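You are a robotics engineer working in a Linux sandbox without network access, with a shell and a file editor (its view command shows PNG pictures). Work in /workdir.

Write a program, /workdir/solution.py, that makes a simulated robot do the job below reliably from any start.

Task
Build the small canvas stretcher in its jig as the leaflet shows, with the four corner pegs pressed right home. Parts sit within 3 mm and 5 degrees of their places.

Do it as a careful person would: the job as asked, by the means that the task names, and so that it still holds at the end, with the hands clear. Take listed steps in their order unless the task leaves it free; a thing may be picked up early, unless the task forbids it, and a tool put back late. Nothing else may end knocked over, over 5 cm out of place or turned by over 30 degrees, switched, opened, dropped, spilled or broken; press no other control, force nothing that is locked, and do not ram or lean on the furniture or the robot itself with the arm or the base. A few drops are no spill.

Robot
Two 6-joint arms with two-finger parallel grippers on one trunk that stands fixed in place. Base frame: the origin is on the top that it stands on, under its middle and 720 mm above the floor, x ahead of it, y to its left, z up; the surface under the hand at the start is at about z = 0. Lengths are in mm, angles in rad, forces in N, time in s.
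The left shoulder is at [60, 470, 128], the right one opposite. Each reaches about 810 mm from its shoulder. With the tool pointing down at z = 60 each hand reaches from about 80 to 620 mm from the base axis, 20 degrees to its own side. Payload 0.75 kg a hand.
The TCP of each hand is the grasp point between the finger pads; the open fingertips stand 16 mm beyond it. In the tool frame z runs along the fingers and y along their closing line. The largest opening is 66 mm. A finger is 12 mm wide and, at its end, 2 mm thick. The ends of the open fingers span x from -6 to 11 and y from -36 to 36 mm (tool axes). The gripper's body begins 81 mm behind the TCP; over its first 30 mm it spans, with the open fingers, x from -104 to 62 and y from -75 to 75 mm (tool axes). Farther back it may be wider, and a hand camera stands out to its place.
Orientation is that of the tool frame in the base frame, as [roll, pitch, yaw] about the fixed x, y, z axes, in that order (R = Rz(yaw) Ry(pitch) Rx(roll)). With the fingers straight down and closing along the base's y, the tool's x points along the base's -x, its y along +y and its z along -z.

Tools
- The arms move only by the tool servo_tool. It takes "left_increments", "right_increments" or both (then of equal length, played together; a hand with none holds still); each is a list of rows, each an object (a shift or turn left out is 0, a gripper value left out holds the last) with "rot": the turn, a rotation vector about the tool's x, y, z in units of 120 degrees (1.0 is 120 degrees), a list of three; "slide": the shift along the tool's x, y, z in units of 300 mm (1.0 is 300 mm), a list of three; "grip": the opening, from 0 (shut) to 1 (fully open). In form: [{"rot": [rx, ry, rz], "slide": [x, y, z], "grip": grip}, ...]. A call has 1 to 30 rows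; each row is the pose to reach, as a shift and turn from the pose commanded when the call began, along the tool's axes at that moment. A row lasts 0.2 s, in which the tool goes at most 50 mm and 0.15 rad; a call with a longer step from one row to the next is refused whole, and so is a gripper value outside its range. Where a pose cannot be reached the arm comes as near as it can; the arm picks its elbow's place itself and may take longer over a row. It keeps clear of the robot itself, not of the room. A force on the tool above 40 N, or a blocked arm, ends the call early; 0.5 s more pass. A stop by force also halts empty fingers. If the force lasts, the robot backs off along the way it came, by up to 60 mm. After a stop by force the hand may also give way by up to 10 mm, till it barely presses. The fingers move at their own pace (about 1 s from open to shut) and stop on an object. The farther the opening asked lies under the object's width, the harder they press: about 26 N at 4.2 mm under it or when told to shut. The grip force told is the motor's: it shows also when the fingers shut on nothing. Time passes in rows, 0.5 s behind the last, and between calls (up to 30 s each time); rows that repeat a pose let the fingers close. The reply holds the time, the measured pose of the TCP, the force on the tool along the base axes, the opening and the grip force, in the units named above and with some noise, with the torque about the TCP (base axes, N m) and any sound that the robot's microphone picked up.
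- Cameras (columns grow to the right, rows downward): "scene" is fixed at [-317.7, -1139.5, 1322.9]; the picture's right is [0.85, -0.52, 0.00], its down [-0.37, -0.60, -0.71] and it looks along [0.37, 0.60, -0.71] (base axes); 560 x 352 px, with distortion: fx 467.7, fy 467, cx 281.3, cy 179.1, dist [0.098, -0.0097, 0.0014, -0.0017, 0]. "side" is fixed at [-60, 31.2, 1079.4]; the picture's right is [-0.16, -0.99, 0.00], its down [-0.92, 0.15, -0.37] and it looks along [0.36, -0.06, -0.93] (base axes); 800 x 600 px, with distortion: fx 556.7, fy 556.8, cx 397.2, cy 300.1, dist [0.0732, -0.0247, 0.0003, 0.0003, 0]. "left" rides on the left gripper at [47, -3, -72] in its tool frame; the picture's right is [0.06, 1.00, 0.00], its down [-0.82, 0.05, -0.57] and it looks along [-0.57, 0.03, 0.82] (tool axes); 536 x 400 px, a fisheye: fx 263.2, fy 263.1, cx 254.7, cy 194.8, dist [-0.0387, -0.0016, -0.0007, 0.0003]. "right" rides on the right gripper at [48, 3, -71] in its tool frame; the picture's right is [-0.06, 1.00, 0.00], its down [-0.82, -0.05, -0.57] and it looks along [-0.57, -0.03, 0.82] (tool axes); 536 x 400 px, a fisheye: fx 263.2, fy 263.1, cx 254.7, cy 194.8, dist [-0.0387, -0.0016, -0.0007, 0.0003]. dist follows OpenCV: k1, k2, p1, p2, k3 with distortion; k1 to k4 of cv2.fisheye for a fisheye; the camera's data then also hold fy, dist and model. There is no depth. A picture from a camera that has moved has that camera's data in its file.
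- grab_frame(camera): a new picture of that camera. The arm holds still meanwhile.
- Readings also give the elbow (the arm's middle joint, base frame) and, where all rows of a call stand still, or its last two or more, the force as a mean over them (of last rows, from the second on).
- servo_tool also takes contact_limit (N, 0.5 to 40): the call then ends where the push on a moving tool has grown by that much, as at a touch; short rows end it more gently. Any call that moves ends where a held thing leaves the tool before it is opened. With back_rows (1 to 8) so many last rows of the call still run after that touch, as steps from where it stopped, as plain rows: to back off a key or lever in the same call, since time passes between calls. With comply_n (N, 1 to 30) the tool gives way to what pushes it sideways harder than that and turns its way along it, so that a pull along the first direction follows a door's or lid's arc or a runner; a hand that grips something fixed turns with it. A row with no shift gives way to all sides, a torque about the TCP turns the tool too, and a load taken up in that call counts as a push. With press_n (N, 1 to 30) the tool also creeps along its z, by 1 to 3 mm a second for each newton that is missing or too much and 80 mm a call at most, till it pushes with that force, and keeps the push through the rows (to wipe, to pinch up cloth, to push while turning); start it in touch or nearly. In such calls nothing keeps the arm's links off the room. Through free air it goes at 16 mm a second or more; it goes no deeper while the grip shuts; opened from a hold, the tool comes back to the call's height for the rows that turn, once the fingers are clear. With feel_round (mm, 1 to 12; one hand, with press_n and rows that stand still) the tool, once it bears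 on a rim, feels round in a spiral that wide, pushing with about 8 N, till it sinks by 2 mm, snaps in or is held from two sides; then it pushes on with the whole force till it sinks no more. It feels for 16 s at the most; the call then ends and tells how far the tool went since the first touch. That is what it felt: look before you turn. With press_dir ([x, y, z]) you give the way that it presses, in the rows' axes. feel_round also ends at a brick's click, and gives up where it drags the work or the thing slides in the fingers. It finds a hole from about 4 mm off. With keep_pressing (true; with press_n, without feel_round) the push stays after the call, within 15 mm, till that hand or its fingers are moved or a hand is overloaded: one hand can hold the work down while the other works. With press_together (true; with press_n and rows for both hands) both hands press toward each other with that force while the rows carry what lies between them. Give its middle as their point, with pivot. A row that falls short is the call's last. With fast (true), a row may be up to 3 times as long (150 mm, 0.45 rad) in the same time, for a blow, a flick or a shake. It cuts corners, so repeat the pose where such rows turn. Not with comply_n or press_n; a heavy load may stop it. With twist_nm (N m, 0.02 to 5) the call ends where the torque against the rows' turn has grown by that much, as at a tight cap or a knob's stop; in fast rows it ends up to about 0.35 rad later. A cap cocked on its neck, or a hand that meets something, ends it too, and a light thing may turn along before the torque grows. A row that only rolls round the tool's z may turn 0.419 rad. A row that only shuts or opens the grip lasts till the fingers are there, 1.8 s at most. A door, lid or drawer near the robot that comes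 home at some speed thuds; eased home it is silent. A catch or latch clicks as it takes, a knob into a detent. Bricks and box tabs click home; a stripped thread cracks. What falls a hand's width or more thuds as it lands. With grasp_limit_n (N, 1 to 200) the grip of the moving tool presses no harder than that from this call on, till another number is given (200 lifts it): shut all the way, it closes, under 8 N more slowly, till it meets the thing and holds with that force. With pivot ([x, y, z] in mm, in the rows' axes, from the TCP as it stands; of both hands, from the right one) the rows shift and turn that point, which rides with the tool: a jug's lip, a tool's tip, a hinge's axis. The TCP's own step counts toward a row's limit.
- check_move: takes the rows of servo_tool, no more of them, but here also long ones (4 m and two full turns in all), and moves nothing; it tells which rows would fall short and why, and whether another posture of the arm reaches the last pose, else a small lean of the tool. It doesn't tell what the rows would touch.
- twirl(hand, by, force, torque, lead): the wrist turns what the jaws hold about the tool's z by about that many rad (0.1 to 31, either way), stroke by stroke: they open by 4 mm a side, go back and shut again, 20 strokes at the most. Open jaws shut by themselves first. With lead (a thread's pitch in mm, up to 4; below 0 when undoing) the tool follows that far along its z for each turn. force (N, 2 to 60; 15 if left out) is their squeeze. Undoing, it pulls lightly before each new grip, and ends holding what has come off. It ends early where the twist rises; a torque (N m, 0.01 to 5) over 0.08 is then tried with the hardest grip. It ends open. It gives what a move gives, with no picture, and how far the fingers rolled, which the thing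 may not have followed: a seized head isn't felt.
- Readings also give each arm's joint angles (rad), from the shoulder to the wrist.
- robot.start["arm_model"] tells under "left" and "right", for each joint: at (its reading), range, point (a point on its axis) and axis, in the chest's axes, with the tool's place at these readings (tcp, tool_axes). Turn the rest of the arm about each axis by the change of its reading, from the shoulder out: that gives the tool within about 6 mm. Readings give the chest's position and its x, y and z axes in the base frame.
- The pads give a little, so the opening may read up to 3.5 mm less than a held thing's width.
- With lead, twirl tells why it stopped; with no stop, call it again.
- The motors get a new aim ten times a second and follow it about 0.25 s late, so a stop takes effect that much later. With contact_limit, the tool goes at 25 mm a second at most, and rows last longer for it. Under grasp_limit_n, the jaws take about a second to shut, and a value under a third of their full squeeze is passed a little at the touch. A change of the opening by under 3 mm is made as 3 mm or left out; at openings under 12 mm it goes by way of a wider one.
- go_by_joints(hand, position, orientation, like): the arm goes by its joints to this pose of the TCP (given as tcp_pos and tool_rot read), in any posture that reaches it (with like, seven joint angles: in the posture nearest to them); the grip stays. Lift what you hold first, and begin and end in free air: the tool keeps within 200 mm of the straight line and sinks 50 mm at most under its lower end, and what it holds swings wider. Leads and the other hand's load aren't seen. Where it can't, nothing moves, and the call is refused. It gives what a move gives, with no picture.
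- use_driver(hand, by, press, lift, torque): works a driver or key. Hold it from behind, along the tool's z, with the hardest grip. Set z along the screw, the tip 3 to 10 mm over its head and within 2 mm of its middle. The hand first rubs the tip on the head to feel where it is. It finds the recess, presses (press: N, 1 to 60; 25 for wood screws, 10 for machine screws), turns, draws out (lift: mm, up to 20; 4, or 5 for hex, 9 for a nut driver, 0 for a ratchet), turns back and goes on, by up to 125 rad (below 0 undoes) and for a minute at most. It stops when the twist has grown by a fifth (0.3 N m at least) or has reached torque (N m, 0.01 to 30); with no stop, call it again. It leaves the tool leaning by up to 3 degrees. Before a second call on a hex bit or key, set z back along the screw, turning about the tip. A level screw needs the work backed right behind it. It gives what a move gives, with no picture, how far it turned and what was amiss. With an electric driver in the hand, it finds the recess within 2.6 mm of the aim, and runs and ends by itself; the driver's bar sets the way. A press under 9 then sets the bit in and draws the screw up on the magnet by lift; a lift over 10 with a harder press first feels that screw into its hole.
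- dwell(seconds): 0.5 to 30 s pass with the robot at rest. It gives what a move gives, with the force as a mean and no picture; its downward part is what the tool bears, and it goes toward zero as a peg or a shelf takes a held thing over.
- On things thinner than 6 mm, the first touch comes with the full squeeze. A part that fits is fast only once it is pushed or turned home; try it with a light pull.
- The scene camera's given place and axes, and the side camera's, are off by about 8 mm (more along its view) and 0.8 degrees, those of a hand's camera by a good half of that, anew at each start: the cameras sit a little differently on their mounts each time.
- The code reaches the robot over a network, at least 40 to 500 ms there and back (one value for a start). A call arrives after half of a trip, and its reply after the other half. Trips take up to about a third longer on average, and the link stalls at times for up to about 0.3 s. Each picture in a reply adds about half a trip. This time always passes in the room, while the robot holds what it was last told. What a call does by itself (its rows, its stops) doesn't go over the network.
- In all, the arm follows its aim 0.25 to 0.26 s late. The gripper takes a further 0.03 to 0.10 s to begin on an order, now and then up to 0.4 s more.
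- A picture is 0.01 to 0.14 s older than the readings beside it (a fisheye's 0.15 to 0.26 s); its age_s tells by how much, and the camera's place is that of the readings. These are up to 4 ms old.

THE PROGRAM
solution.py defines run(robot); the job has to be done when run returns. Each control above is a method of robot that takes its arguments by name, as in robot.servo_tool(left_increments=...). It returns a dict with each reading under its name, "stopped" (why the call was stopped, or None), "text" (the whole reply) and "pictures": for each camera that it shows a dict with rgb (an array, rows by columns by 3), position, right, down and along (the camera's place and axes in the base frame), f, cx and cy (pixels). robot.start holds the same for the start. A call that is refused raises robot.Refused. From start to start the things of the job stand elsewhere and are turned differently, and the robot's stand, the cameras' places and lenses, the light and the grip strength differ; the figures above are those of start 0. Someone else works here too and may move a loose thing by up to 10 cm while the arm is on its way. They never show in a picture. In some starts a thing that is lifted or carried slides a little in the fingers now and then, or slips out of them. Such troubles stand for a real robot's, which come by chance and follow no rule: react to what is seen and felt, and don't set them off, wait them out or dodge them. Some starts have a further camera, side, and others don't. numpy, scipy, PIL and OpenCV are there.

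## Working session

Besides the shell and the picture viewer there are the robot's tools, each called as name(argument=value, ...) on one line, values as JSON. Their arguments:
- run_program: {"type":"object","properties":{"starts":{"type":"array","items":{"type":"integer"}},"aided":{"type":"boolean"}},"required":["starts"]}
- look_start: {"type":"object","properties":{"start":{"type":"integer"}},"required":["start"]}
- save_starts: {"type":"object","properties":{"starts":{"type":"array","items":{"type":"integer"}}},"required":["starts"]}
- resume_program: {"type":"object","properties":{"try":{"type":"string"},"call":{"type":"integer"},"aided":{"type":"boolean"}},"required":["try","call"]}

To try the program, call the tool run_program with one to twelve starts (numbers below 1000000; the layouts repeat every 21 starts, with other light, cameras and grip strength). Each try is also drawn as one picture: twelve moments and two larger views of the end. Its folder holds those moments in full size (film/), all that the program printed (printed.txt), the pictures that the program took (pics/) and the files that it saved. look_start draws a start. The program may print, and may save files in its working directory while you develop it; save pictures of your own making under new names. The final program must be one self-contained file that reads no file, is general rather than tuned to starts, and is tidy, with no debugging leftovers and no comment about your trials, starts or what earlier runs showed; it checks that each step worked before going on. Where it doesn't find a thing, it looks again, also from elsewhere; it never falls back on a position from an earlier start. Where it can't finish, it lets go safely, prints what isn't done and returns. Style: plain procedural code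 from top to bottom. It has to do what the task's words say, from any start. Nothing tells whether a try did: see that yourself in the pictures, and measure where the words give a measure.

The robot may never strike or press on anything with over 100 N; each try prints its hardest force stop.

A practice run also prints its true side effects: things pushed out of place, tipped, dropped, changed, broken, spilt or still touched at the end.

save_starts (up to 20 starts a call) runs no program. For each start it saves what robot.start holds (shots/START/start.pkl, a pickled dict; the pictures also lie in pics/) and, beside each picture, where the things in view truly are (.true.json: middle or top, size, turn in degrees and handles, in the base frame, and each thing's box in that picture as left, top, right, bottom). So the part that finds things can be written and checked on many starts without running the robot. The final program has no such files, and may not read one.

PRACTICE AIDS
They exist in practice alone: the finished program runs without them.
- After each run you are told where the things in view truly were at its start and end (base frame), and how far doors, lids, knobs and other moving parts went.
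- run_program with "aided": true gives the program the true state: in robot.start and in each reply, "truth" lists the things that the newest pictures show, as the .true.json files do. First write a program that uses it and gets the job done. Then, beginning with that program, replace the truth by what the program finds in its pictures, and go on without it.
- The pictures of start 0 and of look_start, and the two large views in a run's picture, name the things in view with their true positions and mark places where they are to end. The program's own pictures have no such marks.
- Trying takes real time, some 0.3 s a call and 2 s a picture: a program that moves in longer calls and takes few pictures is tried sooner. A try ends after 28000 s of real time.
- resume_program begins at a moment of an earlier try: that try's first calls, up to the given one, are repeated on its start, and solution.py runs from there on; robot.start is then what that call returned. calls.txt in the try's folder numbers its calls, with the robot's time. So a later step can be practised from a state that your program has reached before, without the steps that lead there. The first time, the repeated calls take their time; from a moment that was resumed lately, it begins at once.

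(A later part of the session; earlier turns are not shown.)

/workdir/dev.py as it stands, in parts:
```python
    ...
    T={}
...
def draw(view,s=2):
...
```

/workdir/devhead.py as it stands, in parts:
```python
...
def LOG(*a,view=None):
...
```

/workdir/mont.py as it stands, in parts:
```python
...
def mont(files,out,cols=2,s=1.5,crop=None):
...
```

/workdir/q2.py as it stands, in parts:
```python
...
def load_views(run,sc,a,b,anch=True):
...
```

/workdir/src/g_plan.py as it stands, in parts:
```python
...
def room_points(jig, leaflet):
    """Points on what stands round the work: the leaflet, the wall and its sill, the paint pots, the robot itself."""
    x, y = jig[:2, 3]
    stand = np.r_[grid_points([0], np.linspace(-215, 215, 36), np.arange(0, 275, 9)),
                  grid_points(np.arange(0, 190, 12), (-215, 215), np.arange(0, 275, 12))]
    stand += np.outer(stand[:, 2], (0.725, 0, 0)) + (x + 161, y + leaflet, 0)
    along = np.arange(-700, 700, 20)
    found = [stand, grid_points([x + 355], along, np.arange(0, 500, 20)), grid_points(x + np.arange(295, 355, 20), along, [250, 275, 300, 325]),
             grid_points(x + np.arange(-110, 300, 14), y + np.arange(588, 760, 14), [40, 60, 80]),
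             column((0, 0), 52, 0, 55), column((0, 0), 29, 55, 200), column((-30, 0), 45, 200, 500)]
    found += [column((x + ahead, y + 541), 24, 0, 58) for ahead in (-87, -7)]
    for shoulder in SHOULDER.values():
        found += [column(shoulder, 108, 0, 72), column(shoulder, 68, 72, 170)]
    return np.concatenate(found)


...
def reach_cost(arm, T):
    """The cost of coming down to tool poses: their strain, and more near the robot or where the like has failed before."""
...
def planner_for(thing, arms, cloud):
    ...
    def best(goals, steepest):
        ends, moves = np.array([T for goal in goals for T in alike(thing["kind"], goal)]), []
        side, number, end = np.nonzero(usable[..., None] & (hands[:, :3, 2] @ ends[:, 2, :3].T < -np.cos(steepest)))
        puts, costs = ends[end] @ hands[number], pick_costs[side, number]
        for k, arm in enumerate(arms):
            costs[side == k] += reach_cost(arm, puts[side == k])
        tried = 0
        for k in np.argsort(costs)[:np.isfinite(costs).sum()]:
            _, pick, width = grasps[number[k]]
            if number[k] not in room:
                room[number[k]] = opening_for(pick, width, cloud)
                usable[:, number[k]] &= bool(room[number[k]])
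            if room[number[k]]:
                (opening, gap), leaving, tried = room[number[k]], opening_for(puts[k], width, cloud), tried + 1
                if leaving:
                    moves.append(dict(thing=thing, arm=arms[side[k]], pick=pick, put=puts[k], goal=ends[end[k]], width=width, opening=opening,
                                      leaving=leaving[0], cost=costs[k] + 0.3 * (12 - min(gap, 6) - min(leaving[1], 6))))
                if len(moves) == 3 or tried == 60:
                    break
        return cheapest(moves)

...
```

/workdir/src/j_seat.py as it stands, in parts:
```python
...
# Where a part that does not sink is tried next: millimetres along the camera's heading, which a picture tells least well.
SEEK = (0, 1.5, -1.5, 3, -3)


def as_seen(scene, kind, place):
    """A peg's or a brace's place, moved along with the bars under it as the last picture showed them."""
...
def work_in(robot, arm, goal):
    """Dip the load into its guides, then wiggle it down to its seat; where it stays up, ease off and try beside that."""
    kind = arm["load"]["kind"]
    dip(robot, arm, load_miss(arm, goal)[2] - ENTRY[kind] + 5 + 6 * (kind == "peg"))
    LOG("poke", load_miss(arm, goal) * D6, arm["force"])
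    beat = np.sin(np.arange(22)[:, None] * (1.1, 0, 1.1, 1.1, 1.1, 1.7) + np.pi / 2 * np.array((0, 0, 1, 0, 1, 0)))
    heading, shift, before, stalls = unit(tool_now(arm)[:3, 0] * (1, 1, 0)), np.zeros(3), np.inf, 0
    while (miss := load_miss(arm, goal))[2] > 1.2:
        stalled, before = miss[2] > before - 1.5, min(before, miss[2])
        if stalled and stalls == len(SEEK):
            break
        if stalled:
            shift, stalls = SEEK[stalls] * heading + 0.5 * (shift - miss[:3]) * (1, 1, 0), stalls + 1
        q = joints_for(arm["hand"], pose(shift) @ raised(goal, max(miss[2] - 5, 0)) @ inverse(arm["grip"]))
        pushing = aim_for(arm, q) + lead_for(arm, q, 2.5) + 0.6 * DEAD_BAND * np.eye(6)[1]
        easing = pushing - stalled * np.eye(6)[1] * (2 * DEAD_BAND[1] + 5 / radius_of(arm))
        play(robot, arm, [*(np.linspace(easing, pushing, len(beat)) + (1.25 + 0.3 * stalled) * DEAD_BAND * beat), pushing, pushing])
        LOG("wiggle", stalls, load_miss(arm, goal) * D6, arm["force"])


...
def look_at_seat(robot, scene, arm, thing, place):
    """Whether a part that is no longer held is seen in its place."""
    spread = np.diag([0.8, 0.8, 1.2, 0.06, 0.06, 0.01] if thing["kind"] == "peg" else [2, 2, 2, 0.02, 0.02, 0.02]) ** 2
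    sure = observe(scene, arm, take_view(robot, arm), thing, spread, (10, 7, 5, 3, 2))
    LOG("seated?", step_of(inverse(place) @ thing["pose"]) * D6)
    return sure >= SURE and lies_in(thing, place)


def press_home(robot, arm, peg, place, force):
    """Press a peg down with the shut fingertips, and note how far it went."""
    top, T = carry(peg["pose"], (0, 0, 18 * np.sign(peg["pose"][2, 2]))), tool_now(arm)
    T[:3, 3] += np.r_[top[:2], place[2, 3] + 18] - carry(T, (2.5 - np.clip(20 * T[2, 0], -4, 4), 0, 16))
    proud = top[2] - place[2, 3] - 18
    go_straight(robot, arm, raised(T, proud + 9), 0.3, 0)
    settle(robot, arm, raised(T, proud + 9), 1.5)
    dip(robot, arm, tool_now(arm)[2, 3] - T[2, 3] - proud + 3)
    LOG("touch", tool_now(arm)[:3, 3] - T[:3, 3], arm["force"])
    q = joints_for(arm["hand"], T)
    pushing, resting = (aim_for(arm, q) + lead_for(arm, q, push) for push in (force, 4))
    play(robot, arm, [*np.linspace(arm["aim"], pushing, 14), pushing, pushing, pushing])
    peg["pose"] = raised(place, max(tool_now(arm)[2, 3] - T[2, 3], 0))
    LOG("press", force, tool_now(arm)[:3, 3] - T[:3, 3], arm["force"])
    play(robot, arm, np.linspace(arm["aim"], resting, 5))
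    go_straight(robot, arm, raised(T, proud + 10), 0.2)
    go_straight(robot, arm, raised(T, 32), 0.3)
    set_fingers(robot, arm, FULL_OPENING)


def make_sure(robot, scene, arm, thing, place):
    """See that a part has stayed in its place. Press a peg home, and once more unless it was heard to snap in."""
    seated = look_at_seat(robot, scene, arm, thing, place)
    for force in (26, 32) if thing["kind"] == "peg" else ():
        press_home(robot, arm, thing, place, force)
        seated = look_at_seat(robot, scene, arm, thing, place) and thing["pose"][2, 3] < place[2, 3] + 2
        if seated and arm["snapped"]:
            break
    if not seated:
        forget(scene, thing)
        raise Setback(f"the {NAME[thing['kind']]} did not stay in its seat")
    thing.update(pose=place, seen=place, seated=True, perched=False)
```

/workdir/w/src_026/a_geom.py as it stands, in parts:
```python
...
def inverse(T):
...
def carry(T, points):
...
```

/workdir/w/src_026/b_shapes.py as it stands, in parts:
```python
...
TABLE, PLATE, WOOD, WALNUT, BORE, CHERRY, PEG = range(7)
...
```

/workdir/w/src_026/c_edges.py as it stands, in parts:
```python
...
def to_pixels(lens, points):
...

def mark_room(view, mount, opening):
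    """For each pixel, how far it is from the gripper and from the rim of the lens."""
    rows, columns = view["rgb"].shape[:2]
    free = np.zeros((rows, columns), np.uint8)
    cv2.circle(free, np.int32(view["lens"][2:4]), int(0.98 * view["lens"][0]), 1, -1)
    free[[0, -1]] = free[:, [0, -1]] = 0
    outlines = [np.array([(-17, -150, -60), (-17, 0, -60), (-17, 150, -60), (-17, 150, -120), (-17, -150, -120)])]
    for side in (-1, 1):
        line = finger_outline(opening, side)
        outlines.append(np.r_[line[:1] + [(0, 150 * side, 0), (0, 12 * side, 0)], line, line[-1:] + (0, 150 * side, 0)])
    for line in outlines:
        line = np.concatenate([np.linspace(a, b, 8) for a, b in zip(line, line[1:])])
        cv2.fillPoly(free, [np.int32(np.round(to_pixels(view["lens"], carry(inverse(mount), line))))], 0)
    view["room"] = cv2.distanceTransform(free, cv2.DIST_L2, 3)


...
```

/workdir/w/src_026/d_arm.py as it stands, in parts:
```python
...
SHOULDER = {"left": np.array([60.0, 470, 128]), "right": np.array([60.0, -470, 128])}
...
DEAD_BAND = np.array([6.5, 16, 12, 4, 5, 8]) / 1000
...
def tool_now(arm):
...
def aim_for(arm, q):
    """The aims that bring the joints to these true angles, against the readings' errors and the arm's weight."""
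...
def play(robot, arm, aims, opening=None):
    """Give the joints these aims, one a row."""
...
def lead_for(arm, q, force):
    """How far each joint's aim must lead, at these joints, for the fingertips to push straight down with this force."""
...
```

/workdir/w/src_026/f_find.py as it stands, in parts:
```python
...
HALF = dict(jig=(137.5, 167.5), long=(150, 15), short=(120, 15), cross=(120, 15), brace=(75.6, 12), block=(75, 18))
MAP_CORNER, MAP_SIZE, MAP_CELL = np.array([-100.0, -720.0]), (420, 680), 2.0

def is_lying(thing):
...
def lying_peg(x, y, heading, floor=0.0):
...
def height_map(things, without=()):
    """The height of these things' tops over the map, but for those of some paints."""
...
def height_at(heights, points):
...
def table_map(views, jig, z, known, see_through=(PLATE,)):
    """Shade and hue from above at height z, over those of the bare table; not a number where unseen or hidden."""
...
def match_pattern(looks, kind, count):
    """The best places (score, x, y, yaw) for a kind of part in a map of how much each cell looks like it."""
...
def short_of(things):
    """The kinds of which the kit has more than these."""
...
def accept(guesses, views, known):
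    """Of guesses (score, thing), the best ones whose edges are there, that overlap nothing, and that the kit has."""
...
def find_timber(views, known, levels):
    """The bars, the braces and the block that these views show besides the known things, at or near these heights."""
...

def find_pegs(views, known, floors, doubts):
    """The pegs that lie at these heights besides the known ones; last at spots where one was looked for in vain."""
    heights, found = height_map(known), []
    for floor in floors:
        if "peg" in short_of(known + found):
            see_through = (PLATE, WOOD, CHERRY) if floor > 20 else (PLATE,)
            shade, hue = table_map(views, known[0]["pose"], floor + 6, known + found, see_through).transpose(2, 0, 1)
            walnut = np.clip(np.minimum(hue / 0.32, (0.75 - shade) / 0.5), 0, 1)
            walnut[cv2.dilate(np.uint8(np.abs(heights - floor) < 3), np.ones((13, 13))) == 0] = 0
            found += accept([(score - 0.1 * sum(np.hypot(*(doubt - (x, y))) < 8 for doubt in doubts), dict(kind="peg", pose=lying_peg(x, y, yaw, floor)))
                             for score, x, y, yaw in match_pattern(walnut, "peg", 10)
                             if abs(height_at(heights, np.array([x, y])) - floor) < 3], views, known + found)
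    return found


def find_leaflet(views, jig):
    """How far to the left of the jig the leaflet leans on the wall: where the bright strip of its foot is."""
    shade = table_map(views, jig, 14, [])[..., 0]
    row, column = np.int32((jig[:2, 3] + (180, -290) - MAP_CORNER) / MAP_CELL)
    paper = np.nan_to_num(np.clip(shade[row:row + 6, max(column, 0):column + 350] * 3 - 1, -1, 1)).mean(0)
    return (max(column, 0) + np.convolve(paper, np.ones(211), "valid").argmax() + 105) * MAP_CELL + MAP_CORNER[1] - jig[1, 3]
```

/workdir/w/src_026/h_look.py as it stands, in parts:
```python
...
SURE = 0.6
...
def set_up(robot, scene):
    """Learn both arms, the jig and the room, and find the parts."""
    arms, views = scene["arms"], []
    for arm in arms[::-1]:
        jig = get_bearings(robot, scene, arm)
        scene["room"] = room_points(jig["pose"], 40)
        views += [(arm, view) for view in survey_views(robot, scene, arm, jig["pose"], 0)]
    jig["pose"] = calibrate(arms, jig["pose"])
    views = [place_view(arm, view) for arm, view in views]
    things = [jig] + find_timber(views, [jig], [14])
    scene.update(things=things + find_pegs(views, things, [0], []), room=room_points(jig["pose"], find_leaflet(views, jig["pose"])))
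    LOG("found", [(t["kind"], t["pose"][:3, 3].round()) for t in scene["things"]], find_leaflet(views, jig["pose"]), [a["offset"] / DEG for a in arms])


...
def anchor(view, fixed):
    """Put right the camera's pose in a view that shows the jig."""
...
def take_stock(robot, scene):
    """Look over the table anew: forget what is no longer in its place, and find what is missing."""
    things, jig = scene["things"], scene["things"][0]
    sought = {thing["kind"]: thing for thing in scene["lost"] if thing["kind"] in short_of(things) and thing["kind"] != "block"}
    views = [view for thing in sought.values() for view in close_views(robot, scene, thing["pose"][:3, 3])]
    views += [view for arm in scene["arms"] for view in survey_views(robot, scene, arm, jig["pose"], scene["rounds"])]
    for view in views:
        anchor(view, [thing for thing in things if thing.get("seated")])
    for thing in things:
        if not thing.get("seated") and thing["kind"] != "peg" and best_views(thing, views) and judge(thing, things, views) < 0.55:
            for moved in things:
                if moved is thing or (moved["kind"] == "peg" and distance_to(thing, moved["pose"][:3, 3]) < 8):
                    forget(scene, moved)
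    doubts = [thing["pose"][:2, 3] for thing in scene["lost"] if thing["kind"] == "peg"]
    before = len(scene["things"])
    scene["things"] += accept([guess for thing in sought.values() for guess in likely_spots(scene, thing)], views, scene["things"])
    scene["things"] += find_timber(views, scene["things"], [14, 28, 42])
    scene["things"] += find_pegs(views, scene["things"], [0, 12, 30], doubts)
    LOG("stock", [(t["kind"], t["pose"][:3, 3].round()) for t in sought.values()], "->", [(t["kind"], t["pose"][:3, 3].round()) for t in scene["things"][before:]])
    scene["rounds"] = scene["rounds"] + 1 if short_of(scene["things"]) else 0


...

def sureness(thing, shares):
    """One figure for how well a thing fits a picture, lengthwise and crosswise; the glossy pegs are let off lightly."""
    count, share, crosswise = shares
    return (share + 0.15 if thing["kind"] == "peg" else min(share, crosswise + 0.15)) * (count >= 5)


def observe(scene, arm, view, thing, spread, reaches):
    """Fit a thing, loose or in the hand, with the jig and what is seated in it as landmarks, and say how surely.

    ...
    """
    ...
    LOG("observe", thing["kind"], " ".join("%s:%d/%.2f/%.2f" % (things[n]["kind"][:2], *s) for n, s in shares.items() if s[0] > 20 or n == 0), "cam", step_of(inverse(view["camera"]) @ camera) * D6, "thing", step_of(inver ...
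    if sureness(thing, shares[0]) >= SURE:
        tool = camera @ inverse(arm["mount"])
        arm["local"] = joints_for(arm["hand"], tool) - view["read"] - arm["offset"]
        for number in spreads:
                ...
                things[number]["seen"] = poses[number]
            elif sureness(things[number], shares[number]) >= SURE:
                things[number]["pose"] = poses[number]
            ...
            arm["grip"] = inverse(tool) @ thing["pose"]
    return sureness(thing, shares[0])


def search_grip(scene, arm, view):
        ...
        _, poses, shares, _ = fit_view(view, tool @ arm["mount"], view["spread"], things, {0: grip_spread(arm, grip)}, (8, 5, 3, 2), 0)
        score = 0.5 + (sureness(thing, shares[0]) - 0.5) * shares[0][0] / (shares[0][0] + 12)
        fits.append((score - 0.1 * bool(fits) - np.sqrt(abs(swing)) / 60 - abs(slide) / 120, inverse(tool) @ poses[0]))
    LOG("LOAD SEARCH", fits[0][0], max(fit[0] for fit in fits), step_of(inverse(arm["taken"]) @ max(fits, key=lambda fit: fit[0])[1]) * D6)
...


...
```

```bash
cd /workdir; python3 - <<'E'
def sub(f,*pairs):
    s=open('src/'+f).read()
    for a,b in zip(pairs[::2],pairs[1::2]):
        assert s.count(a)==1,(f,a,s.count(a))
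        s=s.replace(a,b)
    open('src/'+f,'w').write(s)

s=open('src/f_find.py').read()
a=s.index('def find_pegs'); b=s.index('def find_leaflet')
s=s[:a]+'''def favour(spot, lost):
    """A peg is likelier near where one got away, and less likely where one was looked for in vain."""
    gaps = [(np.hypot(*(peg["pose"][:2, 3] - spot)), peg.get("sighted")) for peg in lost if peg["kind"] == "peg"]
    return 0.12 * any(gap < 130 and real for gap, real in gaps) - 0.12 * sum(gap < 12 and not real for gap, real in gaps)


def find_pegs(views, known, floors, lost):
    """The pegs that lie at these heights besides the known ones."""
    heights, guesses = height_map(known), []
    for floor in floors if "peg" in short_of(known) else ():
        see_through = (PLATE, WOOD, CHERRY) if floor > 20 else (PLATE,)
        shade, hue = table_map(views, known[0]["pose"], floor + 6, known, see_through).transpose(2, 0, 1)
        walnut = np.clip(np.minimum(hue / 0.32, (0.75 - shade) / 0.5), 0, 1)
        walnut[cv2.dilate(np.uint8(np.abs(heights - floor) < 3), np.ones((13, 13))) == 0] = 0
        guesses += [(score + favour((x, y), lost), dict(kind="peg", pose=lying_peg(x, y, yaw, floor)))
                    for score, x, y, yaw in match_pattern(walnut, "peg", 12)
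                    if abs(height_at(heights, np.array([x, y])) - floor) < 3
                    and min(np.hypot(*(shoulder[:2] - (x, y))) for shoulder in SHOULDER.values()) > 125]
    return accept(guesses, views, known)


'''+s[b:]
a=s.index('def find_leaflet')
s=s[:a]+'''def find_leaflet(views, jig):
    """The middle of the foot of the leaflet, which leans on the wall behind the jig: where its bright strip is."""
    shade = table_map(views, jig, 14, [])[..., 0]
    row, first = np.maximum(np.int32((jig[:2, 3] + (180, -290) - MAP_CORNER) / MAP_CELL), 0)
    paper = np.nan_to_num(np.clip(shade[row:row + 6, first:first + 350] * 3 - 1, -1, 1)).mean(0)
    middle = first + np.convolve(paper, np.ones(211), "valid").argmax() + 105
    return np.array([jig[0, 3] + LEAFLET_GAP, middle * MAP_CELL + MAP_CORNER[1], 0])


def blank_leaflet(view, leaflet):
    """Count the leaflet as out of sight in a view: its drawings look like parts."""
    corners = leaflet + [(20 + LEAFLET_SLOPE * z, y, z) for y, z in ((-220, 0), (220, 0), (220, 280), (-220, 280), (-220, 0))]
    fill_outline(view["room"], view["lens"], carry(inverse(view["camera"]), corners))
'''
s=s.replace("MAP_CORNER, MAP_SIZE, MAP_CELL = np","LEAFLET_GAP, LEAFLET_SLOPE = 161.0, 0.725\nMAP_CORNER, MAP_SIZE, MAP_CELL = np")
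open('src/f_find.py','w').write(s)

sub('c_edges.py','''def mark_room(view''','''def fill_outline(image, lens, corners):
    """Blank the image within an outline that is given in the camera's axes."""
    line = np.concatenate([np.linspace(a, b, 24) for a, b in zip(corners, corners[1:])])
    cv2.fillPoly(image, [np.int32(np.round(to_pixels(lens, line)))], 0)


def mark_room(view''','''        line = np.concatenate([np.linspace(a, b, 8) for a, b in zip(line, line[1:])])
        cv2.fillPoly(free, [np.int32(np.round(to_pixels(view["lens"], carry(inverse(mount), line))))], 0)
''','''        fill_outline(free, view["lens"], carry(inverse(mount), line))
''')
sub('g_plan.py','''    stand += np.outer(stand[:, 2], (0.725, 0, 0)) + (x + 161, y + leaflet, 0)
''','''    stand += np.outer(stand[:, 2], (LEAFLET_SLOPE, 0, 0)) + leaflet
''','''            costs[side == k] += reach_cost(arm, puts[side == k])
''','''            costs[side == k] += reach_cost(arm, puts[side == k])
        costs += 0.6 * np.maximum(-puts[:, 0, 0], 0) * (thing["kind"] != "peg")  # pale wood is hard to see against the leaflet
''')
sub('h_look.py','''room_points(jig["pose"], 40)''','''room_points(jig["pose"], jig["pose"][:3, 3] + (LEAFLET_GAP, 40, 0))''',
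'''    things = [jig] + find_timber(views, [jig], [14])
    scene.update(things=things + find_pegs(views, things, [0], []), room=room_points(jig["pose"], find_leaflet(views, jig["pose"])))
''','''    leaflet = find_leaflet(views, jig["pose"])
    for view in views:
        blank_leaflet(view, leaflet)
    things = [jig] + find_timber(views, [jig], [14])
    scene.update(things=things + find_pegs(views, things, [0], []), leaflet=leaflet, room=room_points(jig["pose"], leaflet))
''',''', find_leaflet(views, jig["pose"]), [a''',''', leaflet, [a''',
'''        anchor(view, [thing for thing in things if thing.get("seated")])
''','''        anchor(view, [thing for thing in things if thing.get("seated")])
        blank_leaflet(view, scene["leaflet"])
''','''    doubts = [thing["pose"][:2, 3] for thing in scene["lost"] if thing["kind"] == "peg"]
''','','''[0, 12, 30], doubts)''','''[0, 12, 30], scene["lost"])''',
'''def sureness(thing, shares):
    """One figure for how well a thing fits a picture, lengthwise and crosswise; the glossy pegs are let off lightly."""
    count, share, crosswise = shares
    return (share + 0.15 if thing["kind"] == "peg" else min(share, crosswise + 0.15)) * (count >= 5)
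''','''def sureness(thing, shares, held=False):
    """One figure for how well a thing fits a picture, lengthwise and crosswise; the glossy pegs are let off lightly.

    A held thing of which little can be seen has the benefit of the doubt; a resting one must show itself.
    """
    count, share, crosswise = shares
    sure = share + 0.15 if thing["kind"] == "peg" else min(share, crosswise + 0.15)
    return (count * sure + 4 * 0.8) / (count + 4) if held else sure * (count >= (28 if is_lying(thing) else 5))
''','''    if sureness(thing, shares[0]) >= SURE:
        tool = camera @ inverse(arm["mount"])
''','''    sure = sureness(thing, shares[0], thing is arm["load"])
    if sure >= SURE:
        tool, thing["sighted"] = camera @ inverse(arm["mount"]), True
''','''            elif sureness(things[number], shares[number]) >= SURE:''','''            elif not number or sureness(things[number], shares[number]) >= SURE:''',
'''    return sureness(thing, shares[0])
''','''    return sure
''','''        score = 0.5 + (sureness(thing, shares[0]) - 0.5) * shares[0][0] / (shares[0][0] + 12)
''','''        score = 0.5 + (sureness(thing, shares[0], True) - 0.5) * shares[0][0] / (shares[0][0] + 12)
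''')
sub('j_seat.py','''SEEK = (0, 1.5, -1.5, 3, -3)
''','''SEEK = (0, 1.5, -1.5, 3, -3)
# A wiggle of all joints but the shoulder, row by row, in dead bands.
WIGGLE = DEAD_BAND * np.sin(np.arange(22)[:, None] * (1.1, 0, 1.1, 1.1, 1.1, 1.7) + np.pi / 2 * np.array((0, 0, 1, 0, 1, 0)))
''','''    beat = np.sin(np.arange(22)[:, None] * (1.1, 0, 1.1, 1.1, 1.1, 1.7) + np.pi / 2 * np.array((0, 0, 1, 0, 1, 0)))
''','','''len(beat)) + (1.25 + 0.3 * stalled) * DEAD_BAND * beat)''','''len(WIGGLE)) + (1.25 + 0.3 * stalled) * WIGGLE)''',
'''def press_home(robot, arm, peg, place, force):
    """Press a peg down with the shut fingertips, and note how far it went."""''','''def press_home(robot, arm, peg, place):
    """Press a peg down with the shut fingertips, rocking it if it is cocked in its hole, and note how far it went."""''',
'''    pushing, resting = (aim_for(arm, q) + lead_for(arm, q, push) for push in (force, 4))
    play(robot, arm, [*np.linspace(arm["aim"], pushing, 14), pushing, pushing, pushing])
''','''    pushing, rocking, resting = (aim_for(arm, q) + lead_for(arm, q, force) for force in (26, 15, 4))
    play(robot, arm, [*np.linspace(arm["aim"], pushing, 14), pushing, pushing, pushing])
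    if tool_now(arm)[2, 3] > T[2, 3] + 2.5:
        LOG("rock", tool_now(arm)[:3, 3] - T[:3, 3], arm["force"])
        play(robot, arm, [*np.linspace(pushing, resting, 5), *(np.linspace(resting, rocking, len(WIGGLE)) + 2 * WIGGLE)])
        LOG("rocked", tool_now(arm)[:3, 3] - T[:3, 3], arm["force"])
        play(robot, arm, [*(np.linspace(rocking, pushing, len(WIGGLE)) + np.linspace(2, 0, len(WIGGLE))[:, None] * WIGGLE), pushing, pushing])
''','''    LOG("press", force, ''','''    LOG("press", ''',
'''    for force in (26, 32) if thing["kind"] == "peg" else ():
        press_home(robot, arm, thing, place, force)''','''    for _ in range(2 * (thing["kind"] == "peg")):
        press_home(robot, arm, thing, place)''')
E
grep -n "room_points\|find_pegs\|find_leaflet" *.py | grep -v solution | head; cat w/x.py; cat embed.py; cat >> q2.py <<'E'
    lf=find_leaflet(V,known[0]['pose']); print(lf)
    for v in V: blank_leaflet(v,lf)
    print(find_pegs(V,known,[0,12,30],sc['lost']))
    mont([np.uint8(draw(v,1)*(0.4+0.6*(v['room']>2))[...,None]) for v in V],'w/m.png',4,0.8)
E
python3 q2.py
```

```text
q2.py:30:    print(find_pegs(V,known,[0,12,30],[]))
t2.py:16:    print(i,'t%.1f'%t,'maxerr %.1f'%max(err),'MISS',miss,'EXTRA',extra,'leaf',find_leaflet(views,jig)+round(jig[1,3]),[t['centre'] for t in truth(i) if t['name']=='leaflet'])
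t3.py:6:    scene=pickle.load(open(f'w/scene{i}.pkl','rb')); out=[]; t0=time.time(); scene['arms']=arms; lf=scene['room'][:1116,1].mean()-jig[1,3]; scene['room']=room_points(jig,lf)
x5.py:4:    jig=scene['things'][0]; jig['seated']=True; scene['room']=room_points(jig['pose'],scene['room'][:1116,1].mean()-jig['pose'][1,3])
def run(robot):
    robot=Spy(robot); scene=RESUME()
    try:
        move=vetted_move(robot,scene,'peg'); arm=move['arm']; T=raised(move['pick'],HOVER)
        LOG('target',T[:3,3],T[:3,2])
        path=next(plan_way(arm,joints_now(arm),joints_for(arm['hand'],T),66,obstacles(scene),None))
        set_fingers(robot,arm,66)
        far=[k for k,q in enumerate(path) if np.linalg.norm(tool_pose(arm['hand'],q)[:3,3]-T[:3,3])>150]
        follow(robot,arm,path[:far[-1]+1])
        rest=np.concatenate([np.linspace(a,b,4)[1:] for a,b in zip(path[far[-1]:],path[far[-1]+1:])])
        for q in rest:
            follow(robot,arm,[q],0.3); t=tool_now(arm)
            LOG('at',t[:3,3],t[:3,3]-tool_pose(arm['hand'],q)[:3,3],(joints_now(arm)-q)*1000,arm['force'],DEV['last']['left_wrist_torque'],clearance(t,66,scene['room']))
            if np.linalg.norm(arm['force'])>16: break
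        LOG('pic',view=take_view(robot,arm))
        for c in ('side','scene'):
            cv2.imwrite(c+'.png',robot.grab_frame(camera=c)['pictures'][c]['rgb'][...,::-1])
        go_straight(robot,arm,pose((-60,40,40))@tool_now(arm))
    except Exception: LOG('CRASH',traceback.format_exc())
import sys,base64,zlib
print("CHECKPOINT=%r"%base64.b64encode(zlib.compress(open(sys.argv[1],'rb').read())).decode())
print("def RESUME():\n    import zlib\n    DEV['calls'],scene=pickle.loads(zlib.decompress(base64.b64decode(CHECKPOINT)))\n    return scene")
[382, 385, 390, 393, 396, 399, 402, 407, 410, 413, 416, 419]
peg 0.96 [600. 226.   5.] 0.58
[{'kind': 'peg', 'pose': array([[ -0.  ,  -0.4 ,  -0.91, 599.94],
       [  0.  ,  -0.91,   0.4 , 226.43],
       [ -1.  ,  -0.  ,   0.  ,   5.  ],
       [  0.  ,   0.  ,   0.  ,   1.  ]])}]
[489.53 148.     0.  ]
peg 0.87 [223. 160.  35.] 0.05
peg 0.74 [ 300. -303.    5.] 0.47
peg 0.73 [ 305. -384.    5.] 0.69
[{'kind': 'peg', 'pose': array([[  -0.  ,   -1.  ,   -0.01,  305.46],
       [   0.  ,   -0.01,    1.  , -383.71],
       [  -1.  ,    0.  ,    0.  ,    5.  ],
       [   0.  ,    0.  ,    0.  ,    1.  ]])}]
```

View /workdir/w/m.png

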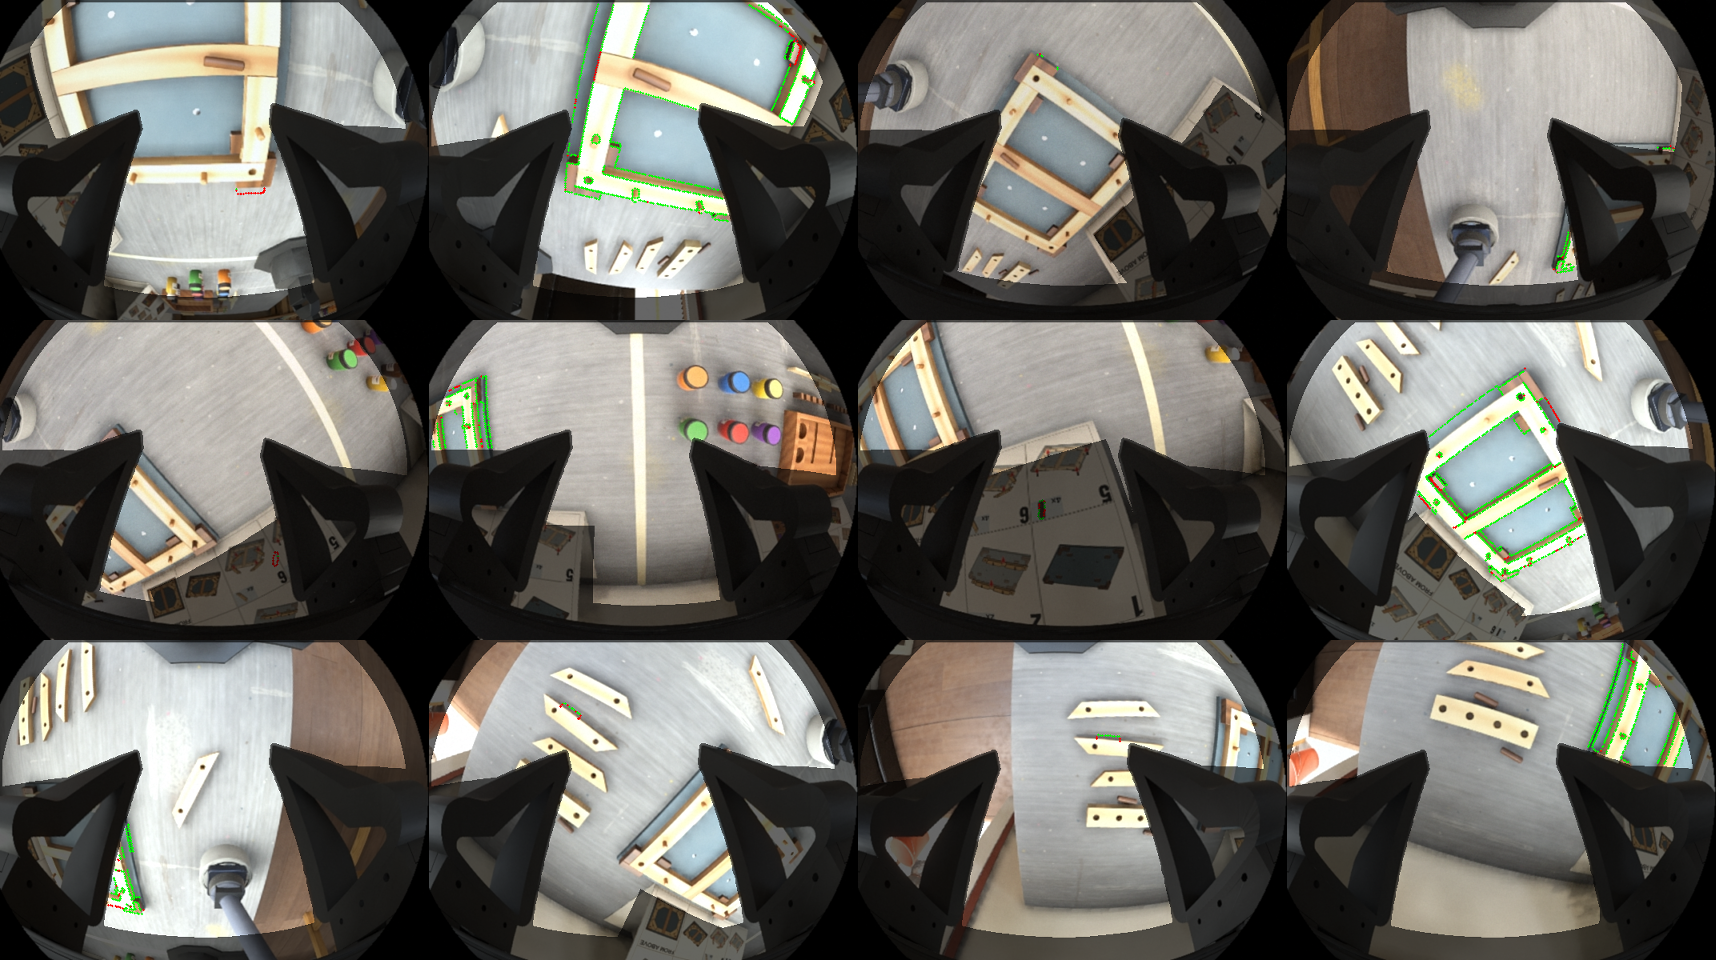

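```bash
cd /workdir; cat > q3.py <<'E'
from q2 import *
_,sc=pickle.load(open('runs/026_start28/s374.pkl','rb'))
V=load_views('026_start28',sc,378,419); known=sc['things']
lf=find_leaflet(V,known[0]['pose'])
for v in V: blank_leaflet(v,lf)
heights=height_map(known); ims=[]
for floor in (0,12,30):
    see_through = (PLATE, WOOD, CHERRY) if floor > 20 else (PLATE,)
    shade, hue = table_map(V, known[0]["pose"], floor + 6, known, see_through).transpose(2, 0, 1)
    walnut = np.clip(np.minimum(hue / 0.32, (0.75 - shade) / 0.5), 0, 1)
    walnut[cv2.dilate(np.uint8(np.abs(heights - floor) < 3), np.ones((13, 13))) == 0] = 0
    print(floor,np.array(match_pattern(walnut,'peg',12)).round(2).tolist())
    m=np.dstack([np.uint8(np.nan_to_num(walnut)*255)]*3); m[np.isnan(walnut)]=(90,0,0); ims.append(m[120:380,100:500])
    if floor==30: print(shade[168:192,352:368].round(1)); print(hue[168:192,352:368].round(1))
mont(ims,'w/m.png',2,2.2)
E
python3 q3.py
```

```text
0 [[1.0, 474.0, -280.0, 1.4], [0.89, 404.0, -344.0, 1.4], [0.74, 304.0, -302.0, 1.57], [0.73, 304.0, -384.0, 1.57], [0.72, 304.0, -356.0, 1.57], [0.71, 160.0, 458.0, 1.57], [0.7, 526.0, -534.0, 0.0], [0.68, 304.0, -410.0, 1.57], [0.65, 80.0, -100.0, 0.87], [0.65, 246.0, -312.0, 0.87], [0.64, 58.0, -144.0, 1.4], [0.64, 576.0, -534.0, 0.0]]
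12 [[0.74, 302.0, -316.0, 1.57], [0.71, 94.0, -164.0, 1.4], [0.69, 302.0, -378.0, 1.57], [0.66, 46.0, -178.0, 0.87], [0.66, 470.0, 118.0, 1.22], [0.61, 470.0, 94.0, 2.09], [0.61, 470.0, 72.0, 1.05], [0.6, 302.0, -356.0, 1.57], [0.6, 330.0, -322.0, 1.57], [0.58, 70.0, -128.0, 0.87], [0.57, 470.0, 46.0, 2.09], [0.57, 470.0, -48.0, 2.09]]
30 [[0.98, 246.0, 102.0, 1.75], [0.96, 384.0, 158.0, 2.79], [0.96, 410.0, -42.0, 1.22], [0.91, 400.0, -158.0, 0.35], [0.9, 410.0, 44.0, 1.92], [0.88, 248.0, -104.0, 1.4], [0.88, 412.0, -98.0, 1.22], [0.87, 222.0, 160.0, 0.0], [0.85, 356.0, -156.0, 0.35], [0.84, 410.0, -68.0, 1.92], [0.81, 332.0, -156.0, 0.35], [0.8, 348.0, 156.0, 2.79]]
[[ 0.6  0.6  0.6  0.6  0.5  0.4  0.3  0.2  0.1  0.2  0.3  0.3  0.4  0.5  0.4  0.2]
 [ 0.3  0.5  0.6  0.6  0.5  0.4  0.2  0.1 -0.1 -0.1  0.   0.2  0.3  0.4  0.4  0.2]
 [-0.5  0.4  0.6  0.6  0.5  0.3  0.1 -0.2 -0.2 -0.1 -0.1  0.   0.2  0.4  0.4  0. ]
 [-0.8  0.4  0.6  0.5  0.4  0.2 -0.1 -0.3 -0.5 -0.6 -0.5 -0.3  0.1  0.3  0.4 -0.2]
 [-0.8  0.3  0.5  0.5  0.4  0.1 -0.1 -0.6 -1.8 -1.8 -1.5 -1.5 -0.5  0.2  0.2 -0.6]
 [-0.8  0.4  0.5  0.5  0.4  0.1 -0.2 -0.8 -1.7 -1.2 -1.  -1.3 -0.9  0.2  0.2 -0.7]
 [-0.7  0.4  0.5  0.5  0.3  0.  -0.2 -0.9 -1.7 -1.1 -0.9 -1.2 -0.7  0.1  0.1 -0.7]
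 [-0.7  0.4  0.5  0.5  0.3  0.  -0.2 -1.1 -1.6 -0.9 -0.9 -1.2 -0.5  0.1  0.1 -0.6]
 [-0.7  0.4  0.5  0.5  0.3  0.  -0.3 -1.3 -1.5 -0.9 -0.9 -1.2 -0.4  0.1  0.1 -0.5]
 [-0.6  0.4  0.5  0.5  0.2 -0.1 -0.4 -1.6 -1.4 -0.8 -0.9 -1.1 -0.3  0.1  0.1 -0.4]
 [-0.6  0.4  0.5  0.4  0.2 -0.2 -0.6 -1.7 -1.2 -0.8 -1.  -1.1 -0.1  0.2  0.2 -0.4]
 [-0.7  0.4  0.5  0.4  0.1 -0.3 -0.7 -1.8 -1.1 -0.7 -1.  -1.  -0.1  0.2  0.2 -0.4]
 [-0.7  0.4  0.5  0.4  0.1 -0.3 -0.9 -1.7 -1.  -0.7 -1.  -0.9 -0.   0.2  0.2 -0.4]
 [-0.7  0.4  0.5  0.4  0.1 -0.4 -1.  -1.6 -0.8 -0.6 -1.  -0.7  0.   0.2  0.3 -0.4]
 [-0.7  0.4  0.5  0.4  0.  -0.4 -1.2 -1.4 -0.7 -0.6 -1.  -0.5  0.1  0.3  0.3 -0.4]
 [-0.6  0.4  0.5  0.4 -0.  -0.5 -1.3 -1.3 -0.6 -0.7 -1.  -0.3  0.2  0.3  0.3 -0.4]
 [-0.6  0.4  0.5  0.4 -0.  -0.5 -1.5 -1.1 -0.5 -0.7 -0.9 -0.1  0.3  0.4  0.3 -0.3]
 [-0.5  0.4  0.5  0.4  0.  -0.5 -1.6 -1.  -0.5 -0.6 -0.8  0.1  0.3  0.4  0.3 -0.3]
 [-0.5  0.5  0.5  0.4  0.  -0.5 -1.5 -0.8 -0.4 -0.7 -0.7  0.2  0.4  0.5  0.4 -0.2]
 [-0.5  0.5  0.6  0.5  0.2 -0.5 -1.4 -0.7 -0.4 -0.7 -0.6  0.3  0.4  0.5  0.4 -0.1]
 [-0.6  0.5  0.6  0.5  0.3 -0.4 -1.3 -0.5 -0.4 -0.7 -0.4  0.4  0.5  0.5  0.5 -0.1]
 [-0.6  0.5  0.6  0.6  0.4  0.1 -0.5 -0.4 -0.4 -0.5  0.1  0.5  0.6  0.6  0.6 -0. ]
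 [-0.6  0.5  0.6  0.6  0.4  0.3  0.2  0.2  0.3  0.4  0.5  0.6  0.6  0.7  0.6 -0. ]
 [-0.6  0.5  0.7  0.6  0.5  0.4  0.3  0.3  0.4  0.5  0.6  0.6  0.7  0.7  0.6 -0. ]]
[[0.7 1.1 1.1 1.3 1.4 1.6 1.8 1.9 1.9 1.9 1.8 1.7 1.5 1.4 1.3 1.1]
 [0.7 1.2 1.2 1.3 1.5 1.7 1.9 2.  2.1 2.  2.  1.9 1.7 1.5 1.4 1.2]
 [0.9 1.1 1.2 1.3 1.5 1.8 2.  2.1 2.1 2.1 2.  2.  1.8 1.6 1.4 1.5]
 [1.  1.1 1.2 1.3 1.6 1.8 2.  2.1 2.1 2.1 2.  2.  1.8 1.7 1.5 1.5]
 [0.9 1.1 1.2 1.4 1.6 1.9 2.  2.1 2.3 2.  2.  2.4 2.  1.7 1.4 1.1]
 [0.9 1.1 1.2 1.4 1.7 1.9 2.  2.  2.  1.5 1.7 2.4 2.3 1.7 1.5 1. ]
 [0.8 1.1 1.2 1.4 1.7 1.9 2.  2.1 1.9 1.5 1.8 2.4 2.2 1.8 1.5 1. ]
 [0.8 1.1 1.2 1.5 1.7 2.  2.  2.1 1.8 1.5 1.9 2.4 2.1 1.8 1.6 1. ]
 [0.8 1.1 1.2 1.5 1.8 2.  2.  2.1 1.7 1.5 2.  2.5 2.1 1.8 1.6 1. ]
 [0.8 1.  1.3 1.5 1.8 2.  2.1 2.1 1.6 1.5 2.1 2.5 2.  1.8 1.6 1. ]
 [0.8 1.  1.2 1.5 1.8 2.1 2.  2.1 1.6 1.5 2.1 2.5 1.9 1.8 1.5 1. ]
 [0.8 1.  1.2 1.5 1.9 2.1 2.  2.  1.5 1.5 2.2 2.4 1.9 1.8 1.5 0.9]
 [0.8 1.  1.3 1.5 1.9 2.1 2.  2.  1.5 1.6 2.2 2.3 1.9 1.7 1.4 0.9]
 [0.7 1.  1.3 1.6 1.9 2.1 2.1 1.8 1.4 1.7 2.3 2.2 1.9 1.7 1.4 0.8]
 [0.7 1.  1.3 1.6 1.9 2.  2.  1.8 1.4 1.7 2.3 2.1 1.8 1.6 1.4 0.8]
 [0.7 1.  1.3 1.6 1.9 2.  2.  1.7 1.4 1.8 2.4 2.  1.7 1.6 1.3 0.8]
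 [0.7 1.  1.3 1.6 1.9 1.9 2.  1.6 1.5 2.  2.4 1.9 1.7 1.5 1.3 0.8]
 [0.7 1.  1.2 1.5 1.8 1.9 2.  1.6 1.5 2.  2.3 1.8 1.6 1.5 1.2 0.8]
 [0.7 0.9 1.2 1.5 1.8 1.9 2.  1.5 1.5 2.1 2.2 1.6 1.5 1.4 1.2 0.8]
 [0.7 0.9 1.1 1.4 1.7 1.9 1.9 1.5 1.6 2.2 2.1 1.5 1.4 1.3 1.1 0.8]
 [0.7 0.8 1.1 1.3 1.6 1.8 2.  1.5 1.7 2.2 1.9 1.4 1.3 1.2 1.1 0.7]
 [0.7 0.8 1.  1.2 1.5 1.7 2.  1.9 1.9 2.1 1.6 1.3 1.2 1.1 1.  0.7]
 [0.6 0.7 0.9 1.2 1.5 1.7 1.7 1.7 1.6 1.5 1.3 1.2 1.1 1.  0.9 0.6]
 [0.6 0.7 0.9 1.1 1.4 1.6 1.7 1.6 1.5 1.3 1.2 1.1 1.  1.  0.9 0.5]]
```

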